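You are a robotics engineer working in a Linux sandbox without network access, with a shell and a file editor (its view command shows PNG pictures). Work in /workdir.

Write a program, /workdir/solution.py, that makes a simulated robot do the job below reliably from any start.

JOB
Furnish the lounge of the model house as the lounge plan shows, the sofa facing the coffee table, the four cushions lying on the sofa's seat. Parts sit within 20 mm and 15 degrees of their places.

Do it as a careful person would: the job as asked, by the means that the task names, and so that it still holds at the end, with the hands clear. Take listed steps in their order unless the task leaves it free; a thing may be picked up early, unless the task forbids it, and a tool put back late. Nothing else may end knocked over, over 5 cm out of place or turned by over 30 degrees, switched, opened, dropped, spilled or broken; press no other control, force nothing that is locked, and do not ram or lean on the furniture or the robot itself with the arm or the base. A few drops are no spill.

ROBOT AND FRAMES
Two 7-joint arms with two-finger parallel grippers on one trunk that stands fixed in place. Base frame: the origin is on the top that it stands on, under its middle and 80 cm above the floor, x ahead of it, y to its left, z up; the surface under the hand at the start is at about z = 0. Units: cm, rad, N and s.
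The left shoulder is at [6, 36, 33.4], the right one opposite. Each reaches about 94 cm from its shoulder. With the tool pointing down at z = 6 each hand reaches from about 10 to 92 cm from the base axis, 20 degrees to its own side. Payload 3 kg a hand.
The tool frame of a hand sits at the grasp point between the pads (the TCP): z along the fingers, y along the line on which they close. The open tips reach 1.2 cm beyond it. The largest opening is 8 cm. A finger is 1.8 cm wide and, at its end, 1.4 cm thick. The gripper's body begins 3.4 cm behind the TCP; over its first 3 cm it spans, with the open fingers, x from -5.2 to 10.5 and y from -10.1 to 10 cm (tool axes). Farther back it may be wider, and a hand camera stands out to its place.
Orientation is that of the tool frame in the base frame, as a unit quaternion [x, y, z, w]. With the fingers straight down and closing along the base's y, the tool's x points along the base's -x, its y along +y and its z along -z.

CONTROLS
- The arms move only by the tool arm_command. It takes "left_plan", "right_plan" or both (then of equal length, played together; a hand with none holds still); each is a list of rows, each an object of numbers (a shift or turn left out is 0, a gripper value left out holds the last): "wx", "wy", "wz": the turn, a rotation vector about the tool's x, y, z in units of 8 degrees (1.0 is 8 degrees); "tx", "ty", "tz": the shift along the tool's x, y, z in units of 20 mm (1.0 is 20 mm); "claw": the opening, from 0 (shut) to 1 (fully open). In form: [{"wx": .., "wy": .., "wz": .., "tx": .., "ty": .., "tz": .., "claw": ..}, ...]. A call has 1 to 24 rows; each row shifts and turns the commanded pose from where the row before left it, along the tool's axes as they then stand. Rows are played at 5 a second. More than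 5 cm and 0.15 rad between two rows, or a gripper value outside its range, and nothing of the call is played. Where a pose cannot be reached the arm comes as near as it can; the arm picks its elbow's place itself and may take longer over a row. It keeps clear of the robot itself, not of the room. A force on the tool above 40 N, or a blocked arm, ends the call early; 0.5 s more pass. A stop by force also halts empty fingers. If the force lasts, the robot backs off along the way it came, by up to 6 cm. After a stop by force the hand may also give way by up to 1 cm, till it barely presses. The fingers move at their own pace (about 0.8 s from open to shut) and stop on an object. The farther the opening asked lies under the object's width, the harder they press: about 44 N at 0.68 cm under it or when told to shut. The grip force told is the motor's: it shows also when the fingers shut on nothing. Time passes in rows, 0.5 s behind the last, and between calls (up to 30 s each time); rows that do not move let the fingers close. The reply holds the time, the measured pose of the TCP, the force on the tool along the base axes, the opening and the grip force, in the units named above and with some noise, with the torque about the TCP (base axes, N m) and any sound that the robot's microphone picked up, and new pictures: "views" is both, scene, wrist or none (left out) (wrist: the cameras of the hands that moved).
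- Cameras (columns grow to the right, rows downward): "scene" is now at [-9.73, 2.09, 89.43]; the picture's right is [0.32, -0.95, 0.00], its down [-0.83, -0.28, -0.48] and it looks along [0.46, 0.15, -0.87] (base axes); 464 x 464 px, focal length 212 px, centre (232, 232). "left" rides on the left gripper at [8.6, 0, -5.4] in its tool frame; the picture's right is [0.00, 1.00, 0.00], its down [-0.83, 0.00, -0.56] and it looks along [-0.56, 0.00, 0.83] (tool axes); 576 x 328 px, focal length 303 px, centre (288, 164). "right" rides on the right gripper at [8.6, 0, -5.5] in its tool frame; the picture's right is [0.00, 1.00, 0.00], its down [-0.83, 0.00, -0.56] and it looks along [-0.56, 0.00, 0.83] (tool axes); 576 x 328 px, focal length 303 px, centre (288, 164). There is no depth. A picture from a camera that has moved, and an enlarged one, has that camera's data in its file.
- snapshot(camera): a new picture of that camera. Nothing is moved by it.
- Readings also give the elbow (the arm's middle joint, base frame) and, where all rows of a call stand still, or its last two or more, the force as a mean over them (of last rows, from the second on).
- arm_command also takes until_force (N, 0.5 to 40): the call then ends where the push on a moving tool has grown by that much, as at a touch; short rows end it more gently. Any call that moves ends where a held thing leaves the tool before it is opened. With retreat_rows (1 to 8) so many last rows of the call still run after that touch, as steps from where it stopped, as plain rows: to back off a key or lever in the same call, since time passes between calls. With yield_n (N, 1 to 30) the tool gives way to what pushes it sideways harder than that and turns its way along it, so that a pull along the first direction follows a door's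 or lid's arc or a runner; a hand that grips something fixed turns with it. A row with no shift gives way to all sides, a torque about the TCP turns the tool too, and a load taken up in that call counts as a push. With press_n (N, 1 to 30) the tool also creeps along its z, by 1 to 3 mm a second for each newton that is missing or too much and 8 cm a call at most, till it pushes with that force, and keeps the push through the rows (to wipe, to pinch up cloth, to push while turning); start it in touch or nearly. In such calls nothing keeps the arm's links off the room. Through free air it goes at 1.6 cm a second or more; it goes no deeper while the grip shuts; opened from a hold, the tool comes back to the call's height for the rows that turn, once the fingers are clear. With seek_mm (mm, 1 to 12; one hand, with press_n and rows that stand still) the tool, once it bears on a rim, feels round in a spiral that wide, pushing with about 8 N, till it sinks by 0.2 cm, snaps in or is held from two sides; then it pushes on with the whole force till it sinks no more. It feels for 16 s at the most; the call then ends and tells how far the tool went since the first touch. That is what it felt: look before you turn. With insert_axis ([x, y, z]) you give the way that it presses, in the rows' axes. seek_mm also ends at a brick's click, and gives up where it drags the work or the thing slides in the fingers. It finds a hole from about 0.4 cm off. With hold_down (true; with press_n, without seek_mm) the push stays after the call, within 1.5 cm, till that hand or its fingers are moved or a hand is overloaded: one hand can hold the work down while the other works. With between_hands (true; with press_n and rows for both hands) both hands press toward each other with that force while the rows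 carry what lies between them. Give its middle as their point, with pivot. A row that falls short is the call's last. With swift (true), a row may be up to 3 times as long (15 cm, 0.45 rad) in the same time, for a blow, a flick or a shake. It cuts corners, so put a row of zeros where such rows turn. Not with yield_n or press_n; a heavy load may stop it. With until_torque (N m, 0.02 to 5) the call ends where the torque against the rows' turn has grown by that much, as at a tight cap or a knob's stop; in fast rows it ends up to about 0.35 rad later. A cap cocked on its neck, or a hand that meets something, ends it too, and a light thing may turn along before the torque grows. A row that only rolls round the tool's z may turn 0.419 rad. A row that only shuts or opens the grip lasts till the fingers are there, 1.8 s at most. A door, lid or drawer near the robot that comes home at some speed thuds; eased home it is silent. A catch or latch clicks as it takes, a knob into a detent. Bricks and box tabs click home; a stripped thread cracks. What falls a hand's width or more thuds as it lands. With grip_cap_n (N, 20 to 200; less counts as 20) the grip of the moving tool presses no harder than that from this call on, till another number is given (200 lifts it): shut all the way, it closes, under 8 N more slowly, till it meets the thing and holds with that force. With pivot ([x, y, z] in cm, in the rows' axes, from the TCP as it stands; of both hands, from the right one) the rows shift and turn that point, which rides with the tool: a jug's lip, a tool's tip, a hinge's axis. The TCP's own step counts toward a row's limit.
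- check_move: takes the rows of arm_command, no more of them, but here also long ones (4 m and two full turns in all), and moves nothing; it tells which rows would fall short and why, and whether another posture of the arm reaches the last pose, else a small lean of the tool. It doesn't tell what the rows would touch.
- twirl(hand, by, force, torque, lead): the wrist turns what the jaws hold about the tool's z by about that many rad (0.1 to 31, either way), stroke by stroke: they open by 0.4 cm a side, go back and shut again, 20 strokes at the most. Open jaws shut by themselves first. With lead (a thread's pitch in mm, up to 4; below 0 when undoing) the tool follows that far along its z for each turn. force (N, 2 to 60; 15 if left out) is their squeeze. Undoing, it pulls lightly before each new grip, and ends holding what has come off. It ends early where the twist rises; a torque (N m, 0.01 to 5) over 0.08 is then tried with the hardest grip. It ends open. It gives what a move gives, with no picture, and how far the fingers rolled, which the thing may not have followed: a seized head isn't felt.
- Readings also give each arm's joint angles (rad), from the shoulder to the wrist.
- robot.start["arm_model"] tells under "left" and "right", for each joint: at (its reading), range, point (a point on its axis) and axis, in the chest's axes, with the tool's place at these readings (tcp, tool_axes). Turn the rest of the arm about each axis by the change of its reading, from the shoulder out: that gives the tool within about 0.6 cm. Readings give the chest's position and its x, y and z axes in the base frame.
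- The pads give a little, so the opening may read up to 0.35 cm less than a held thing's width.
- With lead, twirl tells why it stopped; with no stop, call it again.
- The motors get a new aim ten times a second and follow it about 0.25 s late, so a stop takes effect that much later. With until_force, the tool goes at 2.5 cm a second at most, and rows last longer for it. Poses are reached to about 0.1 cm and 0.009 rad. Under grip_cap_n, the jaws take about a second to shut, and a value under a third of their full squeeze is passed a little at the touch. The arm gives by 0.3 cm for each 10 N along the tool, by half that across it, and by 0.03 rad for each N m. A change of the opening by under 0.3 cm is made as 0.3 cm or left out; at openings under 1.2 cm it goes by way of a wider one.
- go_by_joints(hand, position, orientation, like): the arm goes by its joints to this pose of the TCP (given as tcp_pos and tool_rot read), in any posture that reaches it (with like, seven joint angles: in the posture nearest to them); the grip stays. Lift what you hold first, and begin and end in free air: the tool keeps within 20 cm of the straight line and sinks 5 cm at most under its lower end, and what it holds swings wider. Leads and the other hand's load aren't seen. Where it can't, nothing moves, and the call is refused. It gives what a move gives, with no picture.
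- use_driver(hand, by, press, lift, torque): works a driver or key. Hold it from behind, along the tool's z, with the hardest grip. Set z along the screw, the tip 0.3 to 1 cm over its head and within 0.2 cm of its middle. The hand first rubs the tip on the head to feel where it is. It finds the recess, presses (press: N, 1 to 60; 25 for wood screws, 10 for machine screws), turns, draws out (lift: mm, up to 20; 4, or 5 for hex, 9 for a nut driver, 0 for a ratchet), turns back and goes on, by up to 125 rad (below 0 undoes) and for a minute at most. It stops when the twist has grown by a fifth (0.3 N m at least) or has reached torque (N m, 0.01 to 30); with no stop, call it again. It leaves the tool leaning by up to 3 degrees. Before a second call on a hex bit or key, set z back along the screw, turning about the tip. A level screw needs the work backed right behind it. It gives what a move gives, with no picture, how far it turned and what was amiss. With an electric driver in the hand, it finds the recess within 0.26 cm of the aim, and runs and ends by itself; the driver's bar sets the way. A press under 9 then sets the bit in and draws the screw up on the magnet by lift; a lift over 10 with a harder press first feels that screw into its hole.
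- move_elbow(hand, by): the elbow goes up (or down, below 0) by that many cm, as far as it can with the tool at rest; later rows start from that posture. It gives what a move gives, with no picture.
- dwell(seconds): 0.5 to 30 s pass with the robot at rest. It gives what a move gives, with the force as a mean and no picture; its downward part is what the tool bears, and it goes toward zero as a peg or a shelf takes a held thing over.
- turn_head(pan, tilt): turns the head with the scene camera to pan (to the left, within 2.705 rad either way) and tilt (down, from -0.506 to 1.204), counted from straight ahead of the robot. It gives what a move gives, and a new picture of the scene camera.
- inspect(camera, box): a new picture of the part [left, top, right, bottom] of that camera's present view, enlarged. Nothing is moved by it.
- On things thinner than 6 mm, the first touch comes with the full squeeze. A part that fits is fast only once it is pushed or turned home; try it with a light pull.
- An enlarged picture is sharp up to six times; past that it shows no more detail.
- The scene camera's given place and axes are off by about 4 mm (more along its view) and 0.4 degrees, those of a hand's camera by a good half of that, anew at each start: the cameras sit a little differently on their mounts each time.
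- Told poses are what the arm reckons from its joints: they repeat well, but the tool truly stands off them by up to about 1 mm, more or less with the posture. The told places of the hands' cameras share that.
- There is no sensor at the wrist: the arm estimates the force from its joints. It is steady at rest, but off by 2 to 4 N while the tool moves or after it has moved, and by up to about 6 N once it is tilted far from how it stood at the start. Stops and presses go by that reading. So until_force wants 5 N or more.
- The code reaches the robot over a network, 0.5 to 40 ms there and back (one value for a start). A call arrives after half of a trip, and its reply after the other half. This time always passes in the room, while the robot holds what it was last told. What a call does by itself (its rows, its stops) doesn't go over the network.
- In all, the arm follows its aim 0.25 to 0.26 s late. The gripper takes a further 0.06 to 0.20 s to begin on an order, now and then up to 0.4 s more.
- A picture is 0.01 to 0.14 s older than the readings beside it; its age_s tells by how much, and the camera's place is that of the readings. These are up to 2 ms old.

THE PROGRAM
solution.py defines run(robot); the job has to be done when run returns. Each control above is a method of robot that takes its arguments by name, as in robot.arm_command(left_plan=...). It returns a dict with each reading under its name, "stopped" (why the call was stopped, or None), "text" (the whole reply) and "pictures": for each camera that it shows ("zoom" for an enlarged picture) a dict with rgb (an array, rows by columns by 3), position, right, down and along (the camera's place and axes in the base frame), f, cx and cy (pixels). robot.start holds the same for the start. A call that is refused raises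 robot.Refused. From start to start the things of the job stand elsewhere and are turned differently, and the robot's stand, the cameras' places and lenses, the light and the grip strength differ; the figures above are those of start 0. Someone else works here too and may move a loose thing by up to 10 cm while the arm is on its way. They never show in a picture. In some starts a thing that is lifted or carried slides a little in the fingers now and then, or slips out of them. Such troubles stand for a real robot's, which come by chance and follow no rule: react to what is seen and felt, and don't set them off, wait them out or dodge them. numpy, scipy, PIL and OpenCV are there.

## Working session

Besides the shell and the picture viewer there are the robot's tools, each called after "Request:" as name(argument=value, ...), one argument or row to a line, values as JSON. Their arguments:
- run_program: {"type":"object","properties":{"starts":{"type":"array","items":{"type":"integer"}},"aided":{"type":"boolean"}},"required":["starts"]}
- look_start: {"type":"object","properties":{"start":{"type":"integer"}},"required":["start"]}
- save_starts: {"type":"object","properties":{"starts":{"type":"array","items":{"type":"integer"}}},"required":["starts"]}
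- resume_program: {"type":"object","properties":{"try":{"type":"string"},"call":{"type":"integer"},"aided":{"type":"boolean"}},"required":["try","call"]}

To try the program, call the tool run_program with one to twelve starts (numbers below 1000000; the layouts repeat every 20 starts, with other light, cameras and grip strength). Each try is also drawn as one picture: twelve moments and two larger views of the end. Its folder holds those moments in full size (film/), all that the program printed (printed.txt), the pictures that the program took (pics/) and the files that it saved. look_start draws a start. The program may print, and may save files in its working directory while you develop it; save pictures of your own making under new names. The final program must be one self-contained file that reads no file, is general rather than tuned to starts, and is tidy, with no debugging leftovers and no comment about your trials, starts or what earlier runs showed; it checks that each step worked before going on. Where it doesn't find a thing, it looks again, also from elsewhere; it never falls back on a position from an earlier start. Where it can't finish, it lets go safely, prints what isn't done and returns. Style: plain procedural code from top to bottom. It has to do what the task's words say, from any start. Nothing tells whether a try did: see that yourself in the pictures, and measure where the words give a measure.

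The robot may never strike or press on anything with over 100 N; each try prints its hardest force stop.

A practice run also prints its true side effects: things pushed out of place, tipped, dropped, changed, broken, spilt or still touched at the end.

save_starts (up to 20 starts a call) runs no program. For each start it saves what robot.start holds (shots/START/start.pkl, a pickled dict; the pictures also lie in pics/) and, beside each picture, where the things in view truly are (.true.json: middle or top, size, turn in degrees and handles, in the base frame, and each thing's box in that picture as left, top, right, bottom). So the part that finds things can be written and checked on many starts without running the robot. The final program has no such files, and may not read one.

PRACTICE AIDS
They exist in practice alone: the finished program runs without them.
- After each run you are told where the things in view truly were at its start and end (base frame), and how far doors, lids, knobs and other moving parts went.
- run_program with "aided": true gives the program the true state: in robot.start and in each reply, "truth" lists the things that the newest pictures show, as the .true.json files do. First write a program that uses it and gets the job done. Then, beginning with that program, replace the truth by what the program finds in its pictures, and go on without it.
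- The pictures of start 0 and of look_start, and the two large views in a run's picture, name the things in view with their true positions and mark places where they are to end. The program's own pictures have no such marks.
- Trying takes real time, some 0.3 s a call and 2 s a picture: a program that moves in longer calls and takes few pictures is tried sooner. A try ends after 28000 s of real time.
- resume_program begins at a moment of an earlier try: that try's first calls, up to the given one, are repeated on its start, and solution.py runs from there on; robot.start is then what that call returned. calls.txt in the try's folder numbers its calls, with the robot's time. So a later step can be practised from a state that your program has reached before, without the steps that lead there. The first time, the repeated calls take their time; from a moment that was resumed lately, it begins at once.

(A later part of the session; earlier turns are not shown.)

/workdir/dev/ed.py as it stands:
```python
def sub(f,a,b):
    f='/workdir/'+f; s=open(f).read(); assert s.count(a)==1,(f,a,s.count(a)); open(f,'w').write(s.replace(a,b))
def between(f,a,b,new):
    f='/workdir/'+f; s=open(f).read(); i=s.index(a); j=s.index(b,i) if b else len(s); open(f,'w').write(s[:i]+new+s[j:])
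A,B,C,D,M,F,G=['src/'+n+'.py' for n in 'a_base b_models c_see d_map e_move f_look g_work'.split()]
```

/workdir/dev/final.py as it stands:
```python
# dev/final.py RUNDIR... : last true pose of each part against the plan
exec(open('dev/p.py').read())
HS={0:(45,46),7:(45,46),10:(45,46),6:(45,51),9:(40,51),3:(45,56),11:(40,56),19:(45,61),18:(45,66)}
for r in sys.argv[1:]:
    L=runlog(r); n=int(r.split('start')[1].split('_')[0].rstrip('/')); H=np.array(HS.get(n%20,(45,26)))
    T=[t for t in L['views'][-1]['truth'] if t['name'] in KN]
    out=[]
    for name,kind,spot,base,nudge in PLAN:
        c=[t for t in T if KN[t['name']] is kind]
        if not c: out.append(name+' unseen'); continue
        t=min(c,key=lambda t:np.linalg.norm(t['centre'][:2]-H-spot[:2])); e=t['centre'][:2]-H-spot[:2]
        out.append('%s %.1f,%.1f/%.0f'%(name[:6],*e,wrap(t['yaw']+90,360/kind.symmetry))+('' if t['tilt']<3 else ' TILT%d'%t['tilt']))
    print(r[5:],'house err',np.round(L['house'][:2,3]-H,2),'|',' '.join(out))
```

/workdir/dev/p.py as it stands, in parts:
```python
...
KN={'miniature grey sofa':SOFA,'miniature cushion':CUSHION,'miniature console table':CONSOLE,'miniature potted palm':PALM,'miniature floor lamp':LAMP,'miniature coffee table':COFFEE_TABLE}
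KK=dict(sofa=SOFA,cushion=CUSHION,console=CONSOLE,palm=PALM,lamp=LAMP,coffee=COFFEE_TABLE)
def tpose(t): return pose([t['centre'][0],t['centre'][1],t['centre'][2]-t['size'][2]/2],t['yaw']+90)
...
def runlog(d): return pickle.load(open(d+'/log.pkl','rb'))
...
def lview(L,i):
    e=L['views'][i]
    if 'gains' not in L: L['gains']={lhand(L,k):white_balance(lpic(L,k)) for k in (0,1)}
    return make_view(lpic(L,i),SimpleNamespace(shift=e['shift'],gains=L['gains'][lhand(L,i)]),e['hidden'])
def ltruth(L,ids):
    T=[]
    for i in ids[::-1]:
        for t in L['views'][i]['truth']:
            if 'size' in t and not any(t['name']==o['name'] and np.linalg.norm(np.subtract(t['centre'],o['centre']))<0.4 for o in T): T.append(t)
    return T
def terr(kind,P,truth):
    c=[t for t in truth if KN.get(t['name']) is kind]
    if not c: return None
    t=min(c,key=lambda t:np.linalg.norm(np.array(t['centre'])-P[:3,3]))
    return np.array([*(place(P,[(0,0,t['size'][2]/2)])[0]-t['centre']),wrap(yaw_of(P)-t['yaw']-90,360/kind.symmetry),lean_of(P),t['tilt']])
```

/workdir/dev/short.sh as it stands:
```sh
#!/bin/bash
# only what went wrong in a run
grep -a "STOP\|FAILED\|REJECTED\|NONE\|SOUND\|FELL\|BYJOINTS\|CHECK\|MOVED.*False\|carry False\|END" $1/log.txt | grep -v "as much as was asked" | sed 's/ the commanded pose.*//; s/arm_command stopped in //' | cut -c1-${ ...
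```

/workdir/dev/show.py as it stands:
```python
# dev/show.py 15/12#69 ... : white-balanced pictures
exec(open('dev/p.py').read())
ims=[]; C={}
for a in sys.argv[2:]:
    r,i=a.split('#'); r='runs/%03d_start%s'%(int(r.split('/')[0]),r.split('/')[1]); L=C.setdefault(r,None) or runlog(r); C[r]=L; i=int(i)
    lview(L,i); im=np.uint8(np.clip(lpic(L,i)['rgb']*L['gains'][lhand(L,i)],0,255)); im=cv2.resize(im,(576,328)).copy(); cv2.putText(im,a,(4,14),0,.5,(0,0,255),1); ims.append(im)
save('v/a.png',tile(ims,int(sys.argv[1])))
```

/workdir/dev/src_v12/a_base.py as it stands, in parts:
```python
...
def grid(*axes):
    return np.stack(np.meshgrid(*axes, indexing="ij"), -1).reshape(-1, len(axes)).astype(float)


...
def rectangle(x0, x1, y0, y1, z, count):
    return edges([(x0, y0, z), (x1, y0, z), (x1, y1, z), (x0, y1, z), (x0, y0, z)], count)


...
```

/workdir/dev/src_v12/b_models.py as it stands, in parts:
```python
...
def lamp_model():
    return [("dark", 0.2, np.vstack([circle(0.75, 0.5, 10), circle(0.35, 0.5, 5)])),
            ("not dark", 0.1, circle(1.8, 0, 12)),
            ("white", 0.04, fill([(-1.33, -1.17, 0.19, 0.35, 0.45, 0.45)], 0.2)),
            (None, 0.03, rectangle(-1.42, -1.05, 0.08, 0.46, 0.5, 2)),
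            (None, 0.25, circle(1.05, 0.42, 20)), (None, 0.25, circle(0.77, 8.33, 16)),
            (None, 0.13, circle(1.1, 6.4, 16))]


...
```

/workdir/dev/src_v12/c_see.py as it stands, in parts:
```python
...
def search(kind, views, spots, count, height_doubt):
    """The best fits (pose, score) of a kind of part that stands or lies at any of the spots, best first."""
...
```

Request:
run_program(
  starts=[182,183,184,185,186,187],
  aided=true,
)

```text
start 182: the program ran to its end; ended at 934 s after 568 calls; force stops 0; side effects: none; picture: runs/044_start182/film.png
truly, at the start (base frame, cm): miniature grey sofa middle [30.0, 28.0, 3.2], turned 0.0 degrees; miniature cushion middle [47.5, -31.6, 0.6], turned -167.0 degrees; miniature console table middle [36.8, -12.8, 1.9], turned -91.0 degrees; miniature floor lamp middle [54.4, -26.4, 4.2], turned 108.0 degrees; miniature coffee table middle [39.8, -26.2, 1.1], turned -121.0 degrees; miniature box tree middle [59.7, 16.3, 12.8], turned -90.0 degrees; miniature log middle [58.7, 17.0, 4.4], turned -90.0 degrees; miniature log middle [58.9, 17.8, 4.7], turned -90.0 degrees; miniature log middle [59.0, 18.5, 4.4], turned -90.0 degrees; miniature log middle [59.0, 16.5, 3.4], turned -90.0 degrees; miniature log middle [58.7, 18.4, 3.5], turned -90.0 degrees; miniature log middle [58.7, 17.7, 3.4], turned -90.0 degrees; model house middle [45.0, 26.0, 20.6], turned -90.0 degrees; keep box lid middle [65.5, -35.0, 5.9], turned to -0.0 degrees (shut 0.0, open 105.0); miniature armchair middle [48.0, -24.5, 1.8], turned -10.0 degrees; floor veneer strip middle [52.0, -32.5, 0.1], turned 0.0 degrees
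truly, at the end (base frame, cm): miniature grey sofa middle [44.0, 15.7, 3.2], turned -90.0 degrees; miniature cushion middle [38.3, 17.0, 3.7], turned 89.0 degrees; miniature cushion middle [42.1, 17.0, 3.7], turned -180.0 degrees; miniature cushion middle [45.9, 17.0, 3.7], turned 0.0 degrees; miniature cushion middle [49.8, 16.9, 3.7], turned 90.0 degrees; miniature console table middle [43.9, 9.2, 3.1], turned -90.0 degrees; miniature potted palm middle [47.3, 9.2, 6.0], turned -87.0 degrees; miniature floor lamp middle [54.3, 9.0, 5.4], turned -102.0 degrees; miniature coffee table middle [44.0, 24.1, 2.3], turned -90.0 degrees
truly, parts that move: keep box lid turns from 0 (shut) to 105 (open) degrees: -0 at the start, -0 to -0 on the way, -0 at the end; engraver hood turns from 0 (shut) to 135 (open) degrees: -0 at the start, -0 to -0 on the way, -0 at the end; right work clamp turns from 0 (shut) to 90 (open) degrees: 90 at the start, 90 to 90 on the way, 90 at the end; curing box door turns from 0 (shut) to 115 (open) degrees: 0 at the start, 0 to 0 on the way, 0 at the end; miniature lamp switch slides from 0 (shut) to 4 (open) mm: 0 at the start, 0 to 0 on the way, 0 at the end
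The lounge is furnished as the plan shows.

start 183: the program ran to its end; ended at 957 s after 602 calls; force stops 0; side effects: none; picture: runs/044_start183/film.png
truly, at the start (base frame, cm): miniature grey sofa middle [30.0, 58.0, 3.2], turned 0.0 degrees; miniature console table middle [35.3, 14.4, 1.9], turned -84.0 degrees; miniature floor lamp middle [30.5, -5.2, 4.2], turned 108.0 degrees; miniature coffee table middle [39.9, 5.1, 1.1], turned -80.0 degrees; miniature box tree middle [59.7, 46.3, 12.8], turned -90.0 degrees; model house middle [45.0, 56.0, 20.6], turned -90.0 degrees; miniature armchair middle [48.0, 5.5, 1.8], turned -10.0 degrees; keep box lid middle [65.6, -5.0, 5.9], turned to -0.0 degrees (shut 0.0, open 105.0); miniature armchair middle [47.5, 13.5, 1.8], turned 5.0 degrees; miniature log middle [58.9, 47.8, 4.7], turned -90.0 degrees; miniature log middle [58.7, 47.0, 4.4], turned -90.0 degrees; floor veneer strip middle [52.0, -2.5, 0.1], turned 0.0 degrees; miniature log middle [59.0, 48.5, 4.4], turned -90.0 degrees; floor veneer strip middle [52.0, -5.7, 0.1], turned 2.0 degrees; miniature log middle [58.7, 48.4, 3.5], turned -90.0 degrees; miniature log middle [59.0, 46.5, 3.4], turned -90.0 degrees
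truly, at the end (base frame, cm): miniature grey sofa middle [44.3, 45.7, 3.2], turned -90.0 degrees; miniature cushion middle [38.3, 47.2, 3.7], turned -90.0 degrees; miniature cushion middle [46.2, 47.1, 3.7], turned 0.0 degrees; miniature cushion middle [42.1, 47.0, 3.7], turned 90.0 degrees; miniature cushion middle [50.0, 46.9, 3.7], turned 90.0 degrees; miniature console table middle [44.3, 39.4, 3.1], turned 89.0 degrees; miniature potted palm middle [48.0, 39.6, 6.0], turned -93.0 degrees; miniature floor lamp middle [54.3, 39.2, 5.4], turned -87.0 degrees; miniature coffee table middle [44.1, 54.2, 2.3], turned -90.0 degrees
truly, parts that move: keep box lid turns from 0 (shut) to 105 (open) degrees: -0 at the start, -0 to -0 on the way, -0 at the end; curing box door turns from 0 (shut) to 115 (open) degrees: 0 at the start, 0 to 0 on the way, 0 at the end; miniature lamp switch slides from 0 (shut) to 4 (open) mm: 0 at the start, 0 to 0 on the way, 0 at the end
The lounge is furnished as the plan shows.

start 184: the program ran to its end; ended at 1012 s after 604 calls; force stops 0; side effects: none; picture: runs/044_start184/film.png
truly, at the start (base frame, cm): miniature grey sofa middle [30.0, 28.0, 3.2], turned 0.0 degrees; miniature console table middle [35.0, -16.2, 1.9], turned -92.0 degrees; miniature floor lamp middle [42.4, -25.6, 4.2], turned 79.0 degrees; miniature coffee table middle [35.1, -21.5, 1.1], turned -90.0 degrees; keep box lid middle [65.6, -35.0, 5.9], turned to -0.0 degrees (shut 0.0, open 105.0); miniature box tree middle [59.7, 16.3, 12.8], turned -90.0 degrees; wooden keep box middle [66.0, -35.0, 2.8], turned -90.0 degrees; floor veneer strip middle [52.0, -35.7, 0.1], turned 2.0 degrees; resin armchair print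 middle [48.5, -46.1, 2.2], turned 0.0 degrees; floor veneer strip middle [52.0, -32.5, 0.1], turned 0.0 degrees; sanding block middle [66.0, -48.5, 1.5], turned 0.0 degrees; miniature armchair middle [48.0, -24.5, 1.8], turned -10.0 degrees; steel drip tray middle [48.5, -49.6, 0.6], turned -90.0 degrees; model house middle [45.0, 26.0, 20.6], turned -90.0 degrees; miniature log middle [58.9, 17.8, 4.7], turned -90.0 degrees; miniature log middle [58.7, 17.0, 4.4], turned -90.0 degrees
truly, at the end (base frame, cm): miniature grey sofa middle [43.8, 15.9, 3.2], turned -90.0 degrees; miniature cushion middle [38.0, 17.3, 3.7], turned -179.0 degrees; miniature cushion middle [45.7, 17.2, 3.7], turned 0.0 degrees; miniature cushion middle [41.8, 17.3, 3.7], turned 1.0 degrees; miniature cushion middle [49.4, 17.4, 3.7], turned 91.0 degrees; miniature console table middle [43.9, 9.6, 3.1], turned -89.0 degrees; miniature potted palm middle [47.2, 9.7, 6.0], turned -90.0 degrees; miniature floor lamp middle [54.2, 9.2, 5.4], turned -91.0 degrees; miniature coffee table middle [44.0, 24.2, 2.3], turned -90.0 degrees
truly, parts that move: keep box lid turns from 0 (shut) to 105 (open) degrees: -0 at the start, -0 to -0 on the way, -0 at the end; engraver hood turns from 0 (shut) to 135 (open) degrees: -0 at the start, -0 to -0 on the way, -0 at the end; right work clamp turns from 0 (shut) to 90 (open) degrees: 90 at the start, 90 to 90 on the way, 90 at the end; curing box door turns from 0 (shut) to 115 (open) degrees: 0 at the start, 0 to 0 on the way, 0 at the end; miniature lamp switch slides from 0 (shut) to 4 (open) mm: 0 at the start, 0 to 0 on the way, 0 at the end
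The lounge is furnished as the plan shows.

start 185: the program ran to its end; ended at 827 s after 477 calls; force stops 0; side effects: none; picture: runs/044_start185/film.png
truly, at the start (base frame, cm): miniature grey sofa middle [30.0, 28.0, 3.2], turned 0.0 degrees; miniature console table middle [33.2, -13.3, 1.9], turned -94.0 degrees; miniature coffee table middle [37.7, -20.0, 1.1], turned -72.0 degrees; miniature box tree middle [59.7, 16.3, 12.8], turned -90.0 degrees; keep box lid middle [65.5, -35.0, 5.9], turned to -0.0 degrees (shut 0.0, open 105.0); miniature armchair middle [48.0, -24.5, 1.8], turned -10.0 degrees; floor veneer strip middle [52.0, -32.5, 0.1], turned 0.0 degrees; floor veneer strip middle [52.0, -35.7, 0.1], turned 2.0 degrees; wooden keep box middle [66.0, -35.0, 2.8], turned -90.0 degrees; resin armchair print middle [48.5, -46.1, 2.2], turned 0.0 degrees; miniature armchair middle [47.5, -16.5, 1.8], turned 5.0 degrees; soft dusting brush middle [37.5, -39.6, 0.5], turned -1.0 degrees; miniature log middle [58.9, 17.8, 4.7], turned -90.0 degrees; model house middle [45.0, 26.0, 20.6], turned -90.0 degrees; miniature rug middle [62.4, -18.8, 0.1], its own corners [[55.4, -13.4, 0.1], [55.3, -23.2, 0.1], [69.2, -24.0, 0.1], [69.3, -14.2, 0.1]], 100% lying open; miniature log middle [58.7, 17.0, 4.4], turned -90.0 degrees
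truly, at the end (base frame, cm): miniature grey sofa middle [44.1, 15.7, 3.2], turned -90.0 degrees; miniature cushion middle [49.9, 17.0, 3.7], turned 90.0 degrees; miniature cushion middle [46.0, 16.9, 3.7], turned -89.0 degrees; miniature cushion middle [41.9, 16.9, 3.7], turned 90.0 degrees; miniature cushion middle [38.4, 16.9, 3.7], turned 91.0 degrees; miniature console table middle [44.1, 9.3, 3.1], turned -90.0 degrees; miniature potted palm middle [47.6, 9.4, 6.0], turned -90.0 degrees; miniature floor lamp middle [54.2, 9.2, 5.4], turned -92.0 degrees; miniature coffee table middle [43.8, 24.1, 2.3], turned -90.0 degrees
truly, parts that move: keep box lid turns from 0 (shut) to 105 (open) degrees: -0 at the start, -0 to -0 on the way, -0 at the end; engraver hood turns from 0 (shut) to 135 (open) degrees: -0 at the start, -0 to -0 on the way, -0 at the end; right work clamp turns from 0 (shut) to 90 (open) degrees: 90 at the start, 90 to 90 on the way, 90 at the end; curing box door turns from 0 (shut) to 115 (open) degrees: 0 at the start, 0 to 0 on the way, 0 at the end; miniature lamp switch slides from 0 (shut) to 4 (open) mm: 0 at the start, 0 to 0 on the way, 0 at the end
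The lounge is furnished as the plan shows.

start 186: the program ran to its end; ended at 715 s after 446 calls; force stops 1, the hardest at 40 N; side effects: none; picture: runs/044_start186/film.png
truly, at the start (base frame, cm): miniature grey sofa middle [30.0, 53.0, 3.2], turned 0.0 degrees; miniature console table middle [30.6, 9.9, 1.9], turned -81.0 degrees; miniature floor lamp middle [23.4, -3.3, 4.2], turned 88.0 degrees; miniature coffee table middle [39.6, 3.4, 1.1], turned -105.0 degrees; miniature box tree middle [59.7, 41.3, 12.8], turned -90.0 degrees; model house middle [45.0, 51.0, 20.6], turned -90.0 degrees; miniature log middle [58.9, 42.8, 4.7], turned -90.0 degrees; miniature log middle [59.0, 43.5, 4.4], turned -90.0 degrees; miniature dining chair middle [45.9, 65.9, 3.5], turned -90.0 degrees; miniature dining chair middle [42.4, 66.0, 3.5], turned -90.0 degrees; miniature log middle [58.7, 42.0, 4.4], turned -90.0 degrees; miniature log middle [58.7, 43.4, 3.5], turned -90.0 degrees; miniature dining table middle [42.8, 69.4, 3.4], turned -90.0 degrees; keep box lid middle [65.6, -10.0, 5.9], turned to -0.0 degrees (shut 0.0, open 105.0); miniature dining chair middle [42.5, 73.3, 3.5], turned 89.0 degrees; miniature dining chair middle [45.8, 73.6, 3.5], turned 90.0 degrees
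truly, at the end (base frame, cm): miniature grey sofa middle [44.0, 40.8, 3.2], turned -91.0 degrees; miniature cushion middle [38.0, 42.2, 3.7], turned -90.0 degrees; miniature cushion middle [45.9, 42.3, 3.7], turned 180.0 degrees; miniature cushion middle [41.8, 42.2, 3.7], turned 180.0 degrees; miniature cushion middle [49.9, 42.1, 3.7], turned 0.0 degrees; miniature console table middle [44.0, 34.5, 3.1], turned 91.0 degrees; miniature potted palm middle [47.6, 34.6, 6.0], turned -91.0 degrees; miniature floor lamp middle [54.2, 34.2, 5.4], turned -89.0 degrees; miniature coffee table middle [44.1, 49.2, 2.3], turned -90.0 degrees
truly, parts that move: keep box lid turns from 0 (shut) to 105 (open) degrees: -0 at the start, -0 to -0 on the way, -0 at the end; curing box door turns from 0 (shut) to 115 (open) degrees: 0 at the start, 0 to 0 on the way, 0 at the end; miniature lamp switch slides from 0 (shut) to 4 (open) mm: 0 at the start, 0 to 0 on the way, -0 at the end
The lounge is furnished as the plan shows.

start 187: the program ran to its end; ended at 800 s after 505 calls; force stops 0; side effects: none; picture: runs/044_start187/film.png
truly, at the start (base frame, cm): miniature grey sofa middle [30.0, 48.0, 3.2], turned 0.0 degrees; miniature console table middle [35.5, 5.6, 1.9], turned -90.0 degrees; miniature floor lamp middle [24.5, -0.6, 4.2], turned 58.0 degrees; miniature coffee table middle [33.8, 0.3, 1.1], turned -101.0 degrees; miniature box tree middle [59.7, 36.3, 12.8], turned -90.0 degrees; keep box lid middle [65.6, -15.0, 5.9], turned to -0.0 degrees (shut 0.0, open 105.0); miniature armchair middle [48.0, -4.5, 1.8], turned -10.0 degrees; miniature armchair middle [47.5, 3.5, 1.8], turned 5.0 degrees; floor veneer strip middle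 [52.0, -12.5, 0.1], turned 0.0 degrees; model house middle [45.0, 46.0, 20.6], turned -90.0 degrees; wooden keep box middle [66.0, -15.0, 2.8], turned -90.0 degrees; miniature rug middle [62.4, 1.2, 0.1], its own corners [[55.4, 6.6, 0.1], [55.3, -3.2, 0.1], [69.2, -4.0, 0.1], [69.3, 5.8, 0.1]], 100% lying open; floor veneer strip middle [52.0, -15.7, 0.1], turned 2.0 degrees; miniature log middle [58.9, 37.8, 4.7], turned -90.0 degrees; miniature log middle [58.7, 37.0, 4.4], turned -90.0 degrees; miniature log middle [59.0, 38.5, 4.4], turned -90.0 degrees
truly, at the end (base frame, cm): miniature grey sofa middle [43.9, 35.8, 3.2], turned -90.0 degrees; miniature cushion middle [49.5, 37.2, 3.7], turned 90.0 degrees; miniature cushion middle [41.5, 37.2, 3.7], turned -90.0 degrees; miniature cushion middle [45.6, 37.4, 3.7], turned -180.0 degrees; miniature cushion middle [37.7, 37.1, 3.7], turned -90.0 degrees; miniature console table middle [43.4, 29.5, 3.1], turned -90.0 degrees; miniature potted palm middle [47.3, 29.7, 6.0], turned -92.0 degrees; miniature floor lamp middle [54.5, 29.2, 5.4], turned -91.0 degrees; miniature coffee table middle [44.0, 44.2, 2.3], turned -90.0 degrees
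truly, parts that move: keep box lid turns from 0 (shut) to 105 (open) degrees: -0 at the start, -0 to -0 on the way, -0 at the end; curing box door turns from 0 (shut) to 115 (open) degrees: 0 at the start, 0 to 0 on the way, 0 at the end; miniature lamp switch slides from 0 (shut) to 4 (open) mm: 0 at the start, 0 to 0 on the way, 0 at the end
The lounge is furnished as the plan shows.
```

```bash
cd /workdir; for d in runs/044_*; do echo == $d; dev/short.sh $d | grep -av "HOUSE CHECK\|BYJOINTS"; done; python3 dev/final.py runs/044_*; python3 dev/jumps.py runs/044_*; grep -a "lamp" runs/044_start182/log.txt | cut -c1-170
```

```text
== runs/044_start182
[406]    STOP row 4 (left hand): the held thing left the tool;
[406]   carry False w 0.34 at [44.7, 1.7, 7.5]
[411] MOVED palm False t=752 clock 705
[463] MOVED palm False t=832 clock 782
[500] MOVED palm False t=901 clock 853
[568] END t=980 cpu=145 rss=365
== runs/044_start183
[139]  plan back blue cushion direct/via [110.5, 11.3, 16.5] NONE
[173] MOVED back grey cushion False t=392 clock 295
[199]    STOP row 23 (left hand): the held thing left the tool;
[199]   carry False w 0.49 at [40.4, 18.4, 6.5]
[204] MOVED back grey cushion False t=433 clock 348
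[214]  plan back grey cushion direct/via [20.7, 12.1, 13.9] NONE
[379] MOVED palm False t=682 clock 634
[468] MOVED back blue cushion False t=800 clock 761
[539] MOVED back grey cushion False t=896 clock 874
[602] END t=971 cpu=135 rss=295
== runs/044_start184
[199]   pick FAILED w 7.98
[199] MOVED back grey cushion False t=432 clock 341
[214]  plan back grey cushion direct/via [13.1, 16.5, 17.9] NONE
[299]  plan coffee table direct/via [17.6, 20.3] NONE
[363]    STOP row 7 (left hand): the held thing left the tool;
[363]   carry False w 0.22 at [46.3, 7.8, 7.7]
[368] MOVED palm False t=665 clock 625
[399] MOVED palm False t=728 clock 682
[430] MOVED palm False t=790 clock 739
[604] END t=1035 cpu=153 rss=293
== runs/044_start185
[ 85]    FELL SHORT left [33.3, -32.4, 14.0] of [32.5, -34.3, 13.0] elbows [25.2, 12.9, 46.3] [-3.41, -34.99, 64.69] q [0.691, 0.967, 0.731, 1.318, -0
[ 85]   pick FAILED w 8.0
[ 85] MOVED lamp False t=264 clock 157
[126] MOVED lamp False t=321 clock 228
[477] END t=857 cpu=116 rss=292
== runs/044_start186
[131] MOVED sofa False t=327 clock 231
[219]    STOP row 12 (left hand): the force on the tool passed its limit at 40 N (the readings are from after the stop);
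[285]    STOP row 4 (left hand): the held thing left the tool;
[285]   carry False w 1.04 at [38.9, 30.6, 6.1]
[290] MOVED front blue cushion False t=549 clock 490
[446] END t=765 cpu=110 rss=298
== runs/044_start187
[145]  plan back blue cushion direct/via [14.0, 10.9, 15.9] NONE
[255]  plan coffee table direct/via [16.9, 20.1] NONE
[413] MOVED back blue cushion False t=755 clock 676
[505] END t=870 cpu=135 rss=356
044_start182 house err [ 0.01 -0.03] | lamp 0.0,-0.2/-12 sofa 0.0,0.2/0 back b -0.0,0.7/0 back g -0.1,0.8/0 front  0.1,0.8/0 front  0.1,0.8/-1 coffee 0.0,-0.1/0 consol -0.1,-1.2/0 palm -0.2,-1.2/3
044_start183 house err [ 0.12 -0.3 ] | lamp 0.0,0.0/3 sofa 0.3,0.2/0 back b 0.2,0.7/0 back g 0.2,0.9/0 front  0.1,0.8/0 front  0.1,1.0/0 coffee 0.1,0.0/0 consol 0.3,-1.1/-1 palm 0.5,-0.8/-3
044_start184 house err [-0.12  0.05] | lamp -0.0,0.0/-1 sofa -0.2,0.4/0 back b -0.4,1.2/1 back g -0.3,1.0/0 front  -0.2,1.1/1 front  -0.2,1.1/1 coffee 0.0,-0.0/0 consol -0.1,-0.8/1 palm -0.3,-0.7/0
044_start185 house err [-0.21 -0.12] | lamp -0.0,0.0/-2 sofa 0.1,0.2/0 back b 0.1,0.8/0 back g 0.0,0.7/1 front  -0.1,0.7/0 front  0.2,0.7/1 coffee -0.2,-0.1/0 consol 0.1,-1.1/0 palm 0.1,-1.0/0
044_start186 house err [-0.02 -0.  ] | lamp -0.0,0.0/1 sofa 0.0,0.3/-1 back b 0.1,0.9/0 back g -0.1,1.1/0 front  -0.2,1.0/0 front  -0.2,1.0/0 coffee 0.1,0.0/0 consol 0.0,-0.9/1 palm 0.1,-0.8/-1
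044_start187 house err [-0.04  0.01] | lamp 0.2,0.0/-1 sofa -0.1,0.3/0 back b -0.3,1.0/0 back g -0.4,1.2/0 front  -0.5,1.0/0 front  -0.5,0.9/0 coffee 0.0,0.0/0 consol -0.6,-0.9/0 palm -0.2,-0.7/-2
044_start182 coffee c263-271 [ 39.8 -26.2   1.1]->[ 41.1 -31.7   1.1] dyaw 2 tilt 0; coffee c271-288 [ 41.1 -31.7   1.1]->[ 41.4 -33.    1.1] dyaw -1 tilt 0
044_start183 
044_start184 
044_start185 
044_start186 
044_start187 
[ 22]    search floor lamp 0.75 err 0.21,-0.04,-0.05 yaw -3 lean 0/0; 0.55
[ 32]    search floor lamp 0.76 err 0.25,-0.03,-0.05 yaw -1 lean 1/0; 0.52
[ 42]    search floor lamp 0.51 err -8.14,-21.66,-3.04 yaw 57 lean 89/0; 0.49
[ 78]    search floor lamp 0.78 err 0.22,-0.07,-0.05 yaw 0 lean 0/0; 0.49
[ 79]  plan lamp direct/via [1.2, 3.7] right pick [54.6, -26.5, 7.2] yaw -72 lean 0 drop [54.3, 9.2, 8.4] yaw 90 lean 0
[ 82]   glance lamp #28 0.74 err 0.01,0.01,-0.05 yaw 0 lean 0/0 
[100]   glance lamp #29 0.82 err 0.10,0.11,-0.05 yaw 12 lean 0/0 
[100] MOVED lamp True t=312 clock 188
[552]    search floor lamp 0.81 err 0.05,0.02,-0.05 yaw 3 lean 1/0; 0.36
[562]    search floor lamp 0.82 err 0.07,0.09,-0.05 yaw 4 lean 0/0; 0.58
```

```bash
cd /workdir && for f in runs/0{23,25,33,39,42,43,44}_*/log.txt; do python3 - $f <<'E'
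import sys,re
L=open(sys.argv[1],errors='replace').read().split('\n')
for i,l in enumerate(L):
    m=re.search(r'plan lamp .*(left|right) pick .*yaw (-?\d+) lean (\d+) drop .* yaw (-?\d+) lean (\d+)',l)
    if m:
        g=[re.search(r'yaw (-?\d+)',x).group(1) for x in L[i+1:i+12] if 'glance lamp' in x and 'err' in x][:2]
        w=[x.split('w')[-1] for x in L[i+1:i+12] if 'pick ok' in x][:1]
        print(sys.argv[1][5:18],m.groups(),g,w)
E
done; awk -F'[][]' '$2+0>=205 && $2+0<=250' runs/044_start186/log.txt | cut -c1-260; sed -n 212,222p runs/044_start186/calls.txt
```

```text
023_start10/l ('left', '172', '0', '90', '0') ['3', '2'] [' 2.15']
023_start17/l ('right', '169', '12', '60', '12') ['7', '3'] [' 1.99']
023_start6/lo ('left', '-94', '1', '90', '0') ['-2', '-1'] [' 2.13']
023_start9/lo ('right', '107', '0', '120', '0') ['3', '3'] [' 2.06']
023_start9/lo ('left', '-90', '0', '90', '0') ['2', '3'] [' 2.14']
025_start101/ ('right', '7', '0', '90', '0') ['3', '10'] [' 2.12']
025_start103/ ('left', '-69', '0', '90', '0') ['2', '2'] [' 2.14']
025_start107/ ('left', '-121', '0', '90', '0') ['-1', '0'] [' 2.13']
025_start111/ ('left', '17', '12', '0', '12') ['4', '1'] [' 2.11']
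025_start118/ ('left', '5', '5', '90', '0') ['8', '8'] [' 2.12']
025_start119/ ('left', '6', '0', '90', '0') ['1', '0'] [' 2.14']
033_start123/ ('left', '-72', '0', '90', '0') ['-0', '-1'] [' 2.14']
033_start135/ ('right', '3', '6', '-180', '12') ['58', '59'] [' 2.07']
033_start135/ ('right', '4', '11', '60', '12') ['3', '3'] [' 2.02']
033_start136/ ('right', '173', '12', '75', '12') ['2', '-0'] [' 2.09']
033_start138/ ('left', '5', '5', '90', '0') ['2', '3'] [' 2.1']
039_start142/ ('right', '-69', '0', '90', '0') ['3', '4'] [' 2.14']
039_start143/ ('left', '-75', '0', '90', '0') ['-3', '-4'] [' 2.12']
039_start146/ ('left', '-92', '0', '90', '0') ['0', '-0'] [' 2.15']
039_start147/ ('left', '-123', '0', '90', '0') ['-1', '-1'] [' 2.13']
039_start149/ ('right', '65', '0', '75', '0') ['2', '1'] [' 2.07']
039_start149/ ('left', '-87', '0', '90', '0') ['4', '18'] [' 2.12']
039_start149/ ('left', '61', '12', '75', '12') ['4', '3'] [' 2.09']
039_start151/ ('left', '20', '12', '0', '12') ['4', '4'] [' 2.13']
039_start151/ ('left', '73', '12', '75', '12') ['2', '1'] [' 2.06']
042_start140/ ('left', '26', '0', '90', '0') ['3', '3'] [' 2.12']
042_start150/ ('left', '171', '1', '90', '0') ['3', '10'] [' 2.13']
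042_start157/ ('right', '-176', '12', '75', '12') ['1', '2'] [' 2.07']
042_start159/ ('left', '8', '1', '90', '0') ['3', '3'] [' 2.13']
042_start161/ ('right', '3', '1', '90', '0') ['-1', '-8'] [' 2.15']
042_start171/ ('left', '19', '12', '0', '12') ['2', '3'] [' 2.13']
043_start172/ ('right', '-26', '1', '90', '0') ['-2', '-6'] [' 2.12']
043_start173/ ('left', '-30', '12', '-0', '12') ['1', '1'] [' 2.13']
043_start174/ ('left', '-139', '0', '-75', '0') ['-3', '-1'] [' 2.07']
043_start174/ ('right', '95', '1', '90', '0') ['4', '3'] [' 2.11']
043_start175/ ('right', '8', '7', '-180', '12') ['63', '67'] [' 2.01']
043_start175/ ('right', '10', '11', '75', '12') ['2', '0'] [' 2.07']
043_start176/ ('right', '173', '12', '75', '12') ['2', '1'] [' 2.08']
043_start178/ ('left', '2', '4', '90', '0') ['-1', '-1'] [' 2.11']
044_start182/ ('right', '-72', '0', '90', '0') ['0', '12'] [' 2.14']
044_start183/ ('left', '-75', '0', '90', '0') ['-3', '-3'] [' 2.14']
044_start184/ ('right', '-11', '12', '-180', '12') ['0', '1'] [' 2.12']
044_start185/ ('left', '177', '1', '180', '0') ['4'] [' 2.08']
044_start185/ ('left', '-153', '1', '-150', '0') ['4', '3'] [' 2.08']
044_start185/ ('right', '178', '1', '90', '0') ['1', '2'] [' 2.11']
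044_start186/ ('left', '-93', '0', '90', '0') ['-1', '-1'] [' 2.13']
044_start187/ ('left', '-120', '0', '90', '0') ['2', '22'] [' 2.12']
044_start187/ ('left', '70', '12', '90', '12') ['2', '1'] [' 2.12']
[211]  scan [20.9, 3.2, 0.6] 2.0 0 views [48, 49, 50, 51]
[211]    search cushion 0.84 err 0.03,0.00,-0.10 yaw 1 lean 0/6 tint 0.02; 0.82 err -0.09,0.00,0.80 yaw -0 lean 0/0 tint 0.02; 0.58 err -1.10,1.30,0.55 yaw 7 lean 90/6 tint -0.08; 0.55 err -0.22,-0.38,0.55 yaw 31 lean 90/6 tint 0.01; 0.55 err -0.23,-0.38,0.55 
[212]  plan back grey cushion direct/via [9.6, 9.9, 13.2] left pick [21.4, 3.1, 1.4] yaw -17 lean 12 drop [45.9, 41.6, 4.7] yaw -90 lean 12
[215]   glance back grey cushion #52 0.88 err 0.05,-0.06,-0.10 yaw -0 lean 0/6 
[219]    STOP arm_command stopped in row 12 (left hand): the force on the tool passed its limit at 40 N (the readings are from after the stop); the commanded pose is now the measured one w [2.88, 8.01]
[219]   lower stop 0.01 F [-2.0, 0.2, 1.4]
[220]   pick ok w 1.93
[223]   carry True w 1.93 at [45.9, 41.6, 6.8]
[226]   lower stop 0.07 F [-1.0, 0.2, 2.0]
[232]   glance back grey cushion #53 0.90 err -0.09,-0.01,-0.00 yaw -0 lean 0/0 
[232] MOVED back grey cushion True t=470 clock 397
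[242]  scan [26.0, 4.7, 0.6] 2.0 0 views [54, 55, 56, 57]
[242]    search cushion 0.90 err 0.03,0.03,0.00 yaw 0 lean 0/0 tint 0.02; 0.55 err -0.24,-0.36,0.65 yaw 31 lean 90/0 tint 0.01; 0.53 err 0.32,0.33,0.65 yaw 33 lean 90/0 tint 0.02; 0.53 err 0.32,0.32,0.65 yaw 33 lean 90/0 tint 0.02; 0.50
[243]  plan front grey cushion direct/via [4.9, 8.1, 12.7] left pick [26.0, 4.7, 1.4] yaw -111 lean 12 drop [41.9, 42.2, 4.7] yaw -0 lean 12
[246]   glance front grey cushion #58 0.90 err -0.05,-0.06,0.00 yaw 1 lean 0/0 
[250]   lower stop 0.01 F [-1.8, -1.2, 1.7]
212 359.5 s check_move
213 359.6 s check_move
214 362.1 s arm_command
215 362.1 s inspect
216 366.1 s arm_command
217 366.9 s arm_command
218 371.6 s arm_command
219 374.8 s arm_command
220 376.3 s arm_command
221 377.5 s arm_command
222 382.8 s arm_command
```

```bash
cd /workdir && grep -a -B5 -A3 "passed its limit" runs/033_start138/log.txt | cut -c1-230; grep -a -l "passed its limit" runs/*/log.txt; python3 dev/show.py 2 44/186#48 44/186#52; cat dev/p.py
```

```text
[257]  plan back blue cushion direct/via [3.7, 7.2, 12.2] left pick [41.1, 20.7, 1.2] yaw -0 lean 0 drop [49.6, 57.0, 4.5] yaw -0 lean 0
[260]   glance back blue cushion #58 0.92 err -0.03,-0.02,0.00 yaw -0 lean 0/0 
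[264]   lower stop 0.01 F [-0.9, 1.1, 0.5]
[265]   pick ok w 1.9
[268]   carry True w 1.9 at [49.5, 57.1, 7.7]
[271]    STOP arm_command stopped in row 12 (left hand): the force on the tool passed its limit at 40 N (the readings are from after the stop); the commanded pose is now the measured one w [1.9, 8.01]
[271]   lower stop 0.01 F [-2.2, 1.4, -0.4]
[277]   glance back blue cushion #59 0.66 err -0.05,-0.04,-0.00 yaw -1 lean 0/0 
[277] MOVED back blue cushion True t=2031 clock 707
runs/015_start4/log.txt
runs/017_start6/log.txt
runs/023_start9/log.txt
runs/025_start107/log.txt
runs/033_start138/log.txt
runs/044_start186/log.txt
import sys,time; sys.path.insert(0,'dev')
from u import *
for f in sorted(glob.glob('src/*.py')): exec(compile(open(f).read(),f,'exec'))
state.random=np.random.default_rng(0)
MOUNT=np.eye(4); MOUNT[:3,:3]=np.array([[0,1,0],[-.8277,0,-.5612],[-.5612,0,.8277]]).T; MOUNT[:3,3]=[8.6,0,-5.47]
def tool_of(c):
    T=np.eye(4); T[:3,:3]=np.array([c['right'],c['down'],c['along']]).T; T[:3,3]=c['position']; return T@np.linalg.inv(MOUNT)
def fing(c,w=8): return [place(tool_of(c),corners(np.add(b,(-.1,.1)*3))) for b in finger_solids(w)]
def draw(im,v,model,T,sc=1):
    for col,w,S in model:
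        for p in project(v,place(T,S[:,:3])):
            cv2.circle(im,tuple(np.int32(((p+.5)*sc-.5)*16)),16,(255,0,255) if col is None else (0,255,255) if w>0 else (0,0,255),-1,cv2.LINE_AA,4)
KN={'miniature grey sofa':SOFA,'miniature cushion':CUSHION,'miniature console table':CONSOLE,'miniature potted palm':PALM,'miniature floor lamp':LAMP,'miniature coffee table':COFFEE_TABLE}
KK=dict(sofa=SOFA,cushion=CUSHION,console=CONSOLE,palm=PALM,lamp=LAMP,coffee=COFFEE_TABLE)
def tpose(t): return pose([t['centre'][0],t['centre'][1],t['centre'][2]-t['size'][2]/2],t['yaw']+90)
def views_of(s,names):
    D=data(s); F=pickle.load(open('dev/fc.pkl','rb'))
    return [make_view(D[n][0],F[s],fing(D[n][0])) for n in names.split()]
def runlog(d): return pickle.load(open(d+'/log.pkl','rb'))
def lpic(L,i): return dict(L['views'][i]['picture'],rgb=cv2.imdecode(L['views'][i]['picture']['rgb'],1))
def lhand(L,i):
    e=L['views'][i]; return min(SIDE,key=lambda h:np.linalg.norm(np.subtract(e['readings'][h+'_tcp_pos'],e['picture']['position'])))
def lview(L,i):
    e=L['views'][i]
    if 'gains' not in L: L['gains']={lhand(L,k):white_balance(lpic(L,k)) for k in (0,1)}
    return make_view(lpic(L,i),SimpleNamespace(shift=e['shift'],gains=L['gains'][lhand(L,i)]),e['hidden'])
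def ltruth(L,ids):
    T=[]
    for i in ids[::-1]:
        for t in L['views'][i]['truth']:
            if 'size' in t and not any(t['name']==o['name'] and np.linalg.norm(np.subtract(t['centre'],o['centre']))<0.4 for o in T): T.append(t)
    return T
def terr(kind,P,truth):
    c=[t for t in truth if KN.get(t['name']) is kind]
    if not c: return None
    t=min(c,key=lambda t:np.linalg.norm(np.array(t['centre'])-P[:3,3]))
    return np.array([*(place(P,[(0,0,t['size'][2]/2)])[0]-t['centre']),wrap(yaw_of(P)-t['yaw']-90,360/kind.symmetry),lean_of(P),t['tilt']])
```

View /workdir/v/a.png

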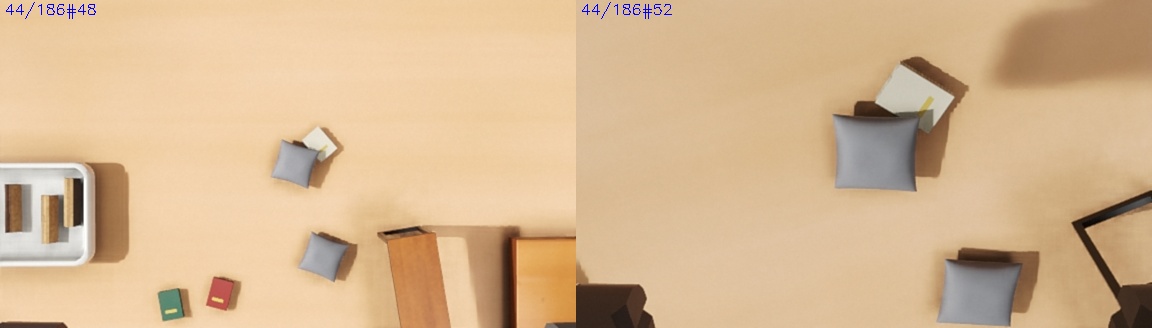

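```bash
cd /workdir && for r in 015_start4 017_start6 023_start9 025_start107; do echo == $r; grep -a -B4 -A2 "passed its limit" runs/$r/log.txt | cut -c1-200; done; grep -a -h "lower stop" runs/04[234]*/log.txt | awk '{print $4}' | sort -n | uniq -c | awk '{printf "%s:%s ", $2,$1}'; echo; grep -a -h "as much as was asked" runs/04[234]*/log.txt | sed 's/.*in row \([0-9]*\).*/\1/' | sort -n | uniq -c
```

```text
== 015_start4
[ 51]  scan [38.6, -39.1, 0.8] 2.0 0 views [16, 17, 18, 19]
[ 51]    search floor lamp 0.63 err [-4.65, -10.19, -3.23] yaw 93 lean 93/0; 0.60
[ 52]  plan lamp direct/via [6.7, 12.7] right pick [38.5, -32.8, 1.7] yaw 77 lean 45 drop [46.5, -1.9, 8.4] yaw 60 lean 48
[ 55]   glance lamp #20 0.61 err [-4.71, -10.22, -3.23] yaw 94 lean 93/2 
[ 58]    STOP arm_command stopped in row 5 (right hand): the force on the tool passed its limit at 40 N (the readings are from after the stop); the commanded pose is now the measured one w [8.01, 3.18
[ 58]   lower stop 2.20 F [-3.2, 2.3, 0.0]
[ 62]   pick FAILED w 8.01
--
[ 93]  scan [37.0, -39.4, 1.1] 2.0 0 views [26, 27, 28, 29]
[ 93]    search floor lamp 0.62 err [-4.94, -10.2, -3.24] yaw 88 lean 91/0; 0.61
[ 94]  plan lamp direct/via [6.8, 13.0] right pick [38.3, -32.9, 1.8] yaw 75 lean 44 drop [46.5, -1.9, 8.4] yaw 60 lean 48
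[ 97]   glance lamp #30 0.62 err [-4.53, -10.25, -3.24] yaw 89 lean 91/0 
[100]    STOP arm_command stopped in row 5 (right hand): the force on the tool passed its limit at 54 N (the readings are from after the stop); the commanded pose is now the measured one w [8.01, 3.08
[100]   lower stop 1.85 F [-2.0, 2.8, 0.1]
[104]   pick FAILED w 7.98
--
[114]  scan [37.0, -39.4, 1.1] 2.0 0 views [31, 32, 33, 34]
[114]    search floor lamp 0.63 err [-4.72, -10.2, -3.2] yaw 91 lean 93/0; 0.62
[115]  plan lamp direct/via [6.7, 12.6] right pick [38.4, -32.8, 1.7] yaw 76 lean 45 drop [46.5, -1.8, 8.4] yaw 60 lean 48
[118]   glance lamp #35 0.62 err [-4.87, -10.13, -3.2] yaw 92 lean 93/3 
[121]    STOP arm_command stopped in row 5 (right hand): the force on the tool passed its limit at 45 N (the readings are from after the stop); the commanded pose is now the measured one w [8.01, 3.18
[121]   lower stop 2.13 F [-3.9, 3.2, 0.2]
[125]   pick FAILED w 8.01
== 017_start6
[217]    search cushion 0.85 err 0.06,-0.24,-0.10 yaw 1 lean 0/6 tint 0.00; 0.54 err -0.17,-0.60,0.55 yaw 31 lean 90/6 tint -0.00; 0.54 err -0.17,-0.60,0.55 yaw 31 lean 90/6 tint 0.00; 0.52 err -1.01,
[218]  plan front grey cushion direct/via [4.2, 7.2] left pick [21.0, 3.0, 1.4] yaw 163 lean 12 drop [41.9, 42.0, 4.7] yaw -90 lean 12
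[222]   glance front grey cushion #54 0.61 err -0.17,0.03,-0.10 yaw 3 lean 0/6 
[226]   lower stop 0.13 F [-0.5, -2.1, 2.9]
[227]    STOP arm_command stopped in row 1 (left hand): the force on the tool passed its limit at 40 N (the readings are from after the stop); the commanded pose is now the measured one w [2.59, 8.0]
[231]   pick FAILED w 7.96
[231] MOVED front grey cushion False t=382 clock 348
== 023_start9
[421]   glance back blue cushion #96 0.85 err 0.12,0.09,0.00 yaw -0 lean 0/0 
[425]   lower stop -0.00 F [1.0, 0.6, 0.1]
[426]   pick ok w 1.94
[428]   carry True w 1.94 at [33.9, 3.1, 2.7]
[431]    STOP arm_command stopped in row 7 (right hand): the force on the tool passed its limit at 40 N (the readings are from after the stop); the commanded pose is now the measured one w [8.0, 1.94]
[431]   lower stop 0.31 F [-1.8, 0.3, 2.0]
[437]   glance back blue cushion #97 0.93 err 0.09,0.02,-0.00 yaw -1 lean 0/0 
== 025_start107
[407]   glance coffee table #92 0.96 err 0.04,0.03,-0.05 yaw 0 lean 0/0 
[411]   lower stop -0.12 F [-1.1, 1.6, 0.9]
[412]   pick ok w 3.72
[415]   carry True w 3.72 at [44.2, 44.2, 4.6]
[418]    STOP arm_command stopped in row 7 (left hand): the force on the tool passed its limit at 40 N (the readings are from after the stop); the commanded pose is now the measured one w [3.72, 8.02]
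[418]   lower stop 0.38 F [-1.1, -0.4, 0.3]
[424]   glance coffee table #93 0.92 err 0.08,0.06,-0.05 yaw 0 lean 0/0 
-0.11:2 -0.10:3 -0.09:6 -0.08:5 -0.07:4 -0.06:8 -0.05:8 -0.04:10 -0.03:7 -0.02:12 -0.01:22 -0.00:6 0.00:6 stop:34 0.01:31 0.02:25 0.03:10 0.04:19 0.05:12 0.06:18 0.07:18 0.08:8 0.09:7 0.10:4 0.11:6 0.12:3 0.13:7 0.14:3 0.15:1 0.16:3 0.17:2 0.23:1 0.24:2 0.26:2 0.28:10 0.29:9 0.30:14 0.31:14 0.32:12 0.33:4 0.34:5 0.35:10 0.36:4 0.39:1 0.41:2 0.56:1 0.65:1 
      1 8
      4 9
     12 10
     37 11
     55 12
      8 13
```

```bash
cd /workdir && cat > dev/yawbias.py <<'E'
exec(open('dev/p.py').read())
out={'lamp':[],'palm':[]}
for r in sorted(glob.glob('runs/04[234]_*')):
    L=runlog(r); ev=[e for e in L['events'] if e[0]=='scan' and e[3]==1.4 and len(e[1])==4 and abs(e[2][2]-3)<.01][-1]
    V=[lview(L,i) for i in ev[1]]; T=ltruth(L,ev[1])
    for nm in out:
        kind=KK[nm]; t=[t for t in T if KN.get(t['name']) is kind][0]; P=tpose(t)
        spots=grid(*[np.arange(-1.5,1.5,.3)]*2,[0])+(*P[:2,3],round(P[2,3]-.05,1))
        f=search(kind,V,spots,1,0)
        out[nm].append(terr(kind,f[0][0],T)[3] if f else np.nan)
for k,v in out.items(): print(k,np.round(v).tolist(),'mean %.1f sd %.1f'%(np.nanmean(v),np.nanstd(v)))
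E
python3 dev/yawbias.py
python3 - <<'E'
exec(open('dev/ed.py').read())
sub(B,"(-1.33, -1.17, 0.19, 0.35, 0.45, 0.45)","(-1.33, -1.17, 0.15, 0.31, 0.45, 0.45)")
sub(B,"rectangle(-1.42, -1.05, 0.08, 0.46, 0.5, 2)","rectangle(-1.42, -1.05, 0.04, 0.42, 0.5, 2)")
E
python3 dev/yawbias.py
```

```text
lamp [2.0, 2.0, 1.0, 2.0, 1.0, 1.0, 3.0, -0.0, 0.0, 2.0, 1.0, -1.0, 2.0, 1.0, 1.0, 1.0, -0.0, -1.0] mean 0.9 sd 1.1
palm [-3.0, -6.0, 0.0, -1.0, -2.0, -1.0, 1.0, -1.0, -1.0, 2.0, -5.0, 1.0, 2.0, -5.0, -2.0, -0.0, -4.0, -4.0] mean -1.7 sd 2.3
lamp [0.0, -3.0, -0.0, -2.0, -0.0, 0.0, 2.0, -1.0, -1.0, -0.0, -1.0, -2.0, 1.0, -3.0, -1.0, -2.0, -2.0, -2.0] mean -0.9 sd 1.3
palm [-3.0, -6.0, 0.0, -1.0, -2.0, -1.0, 1.0, -1.0, -1.0, 2.0, -5.0, 1.0, 2.0, -5.0, -2.0, -0.0, -4.0, -4.0] mean -1.7 sd 2.3
```

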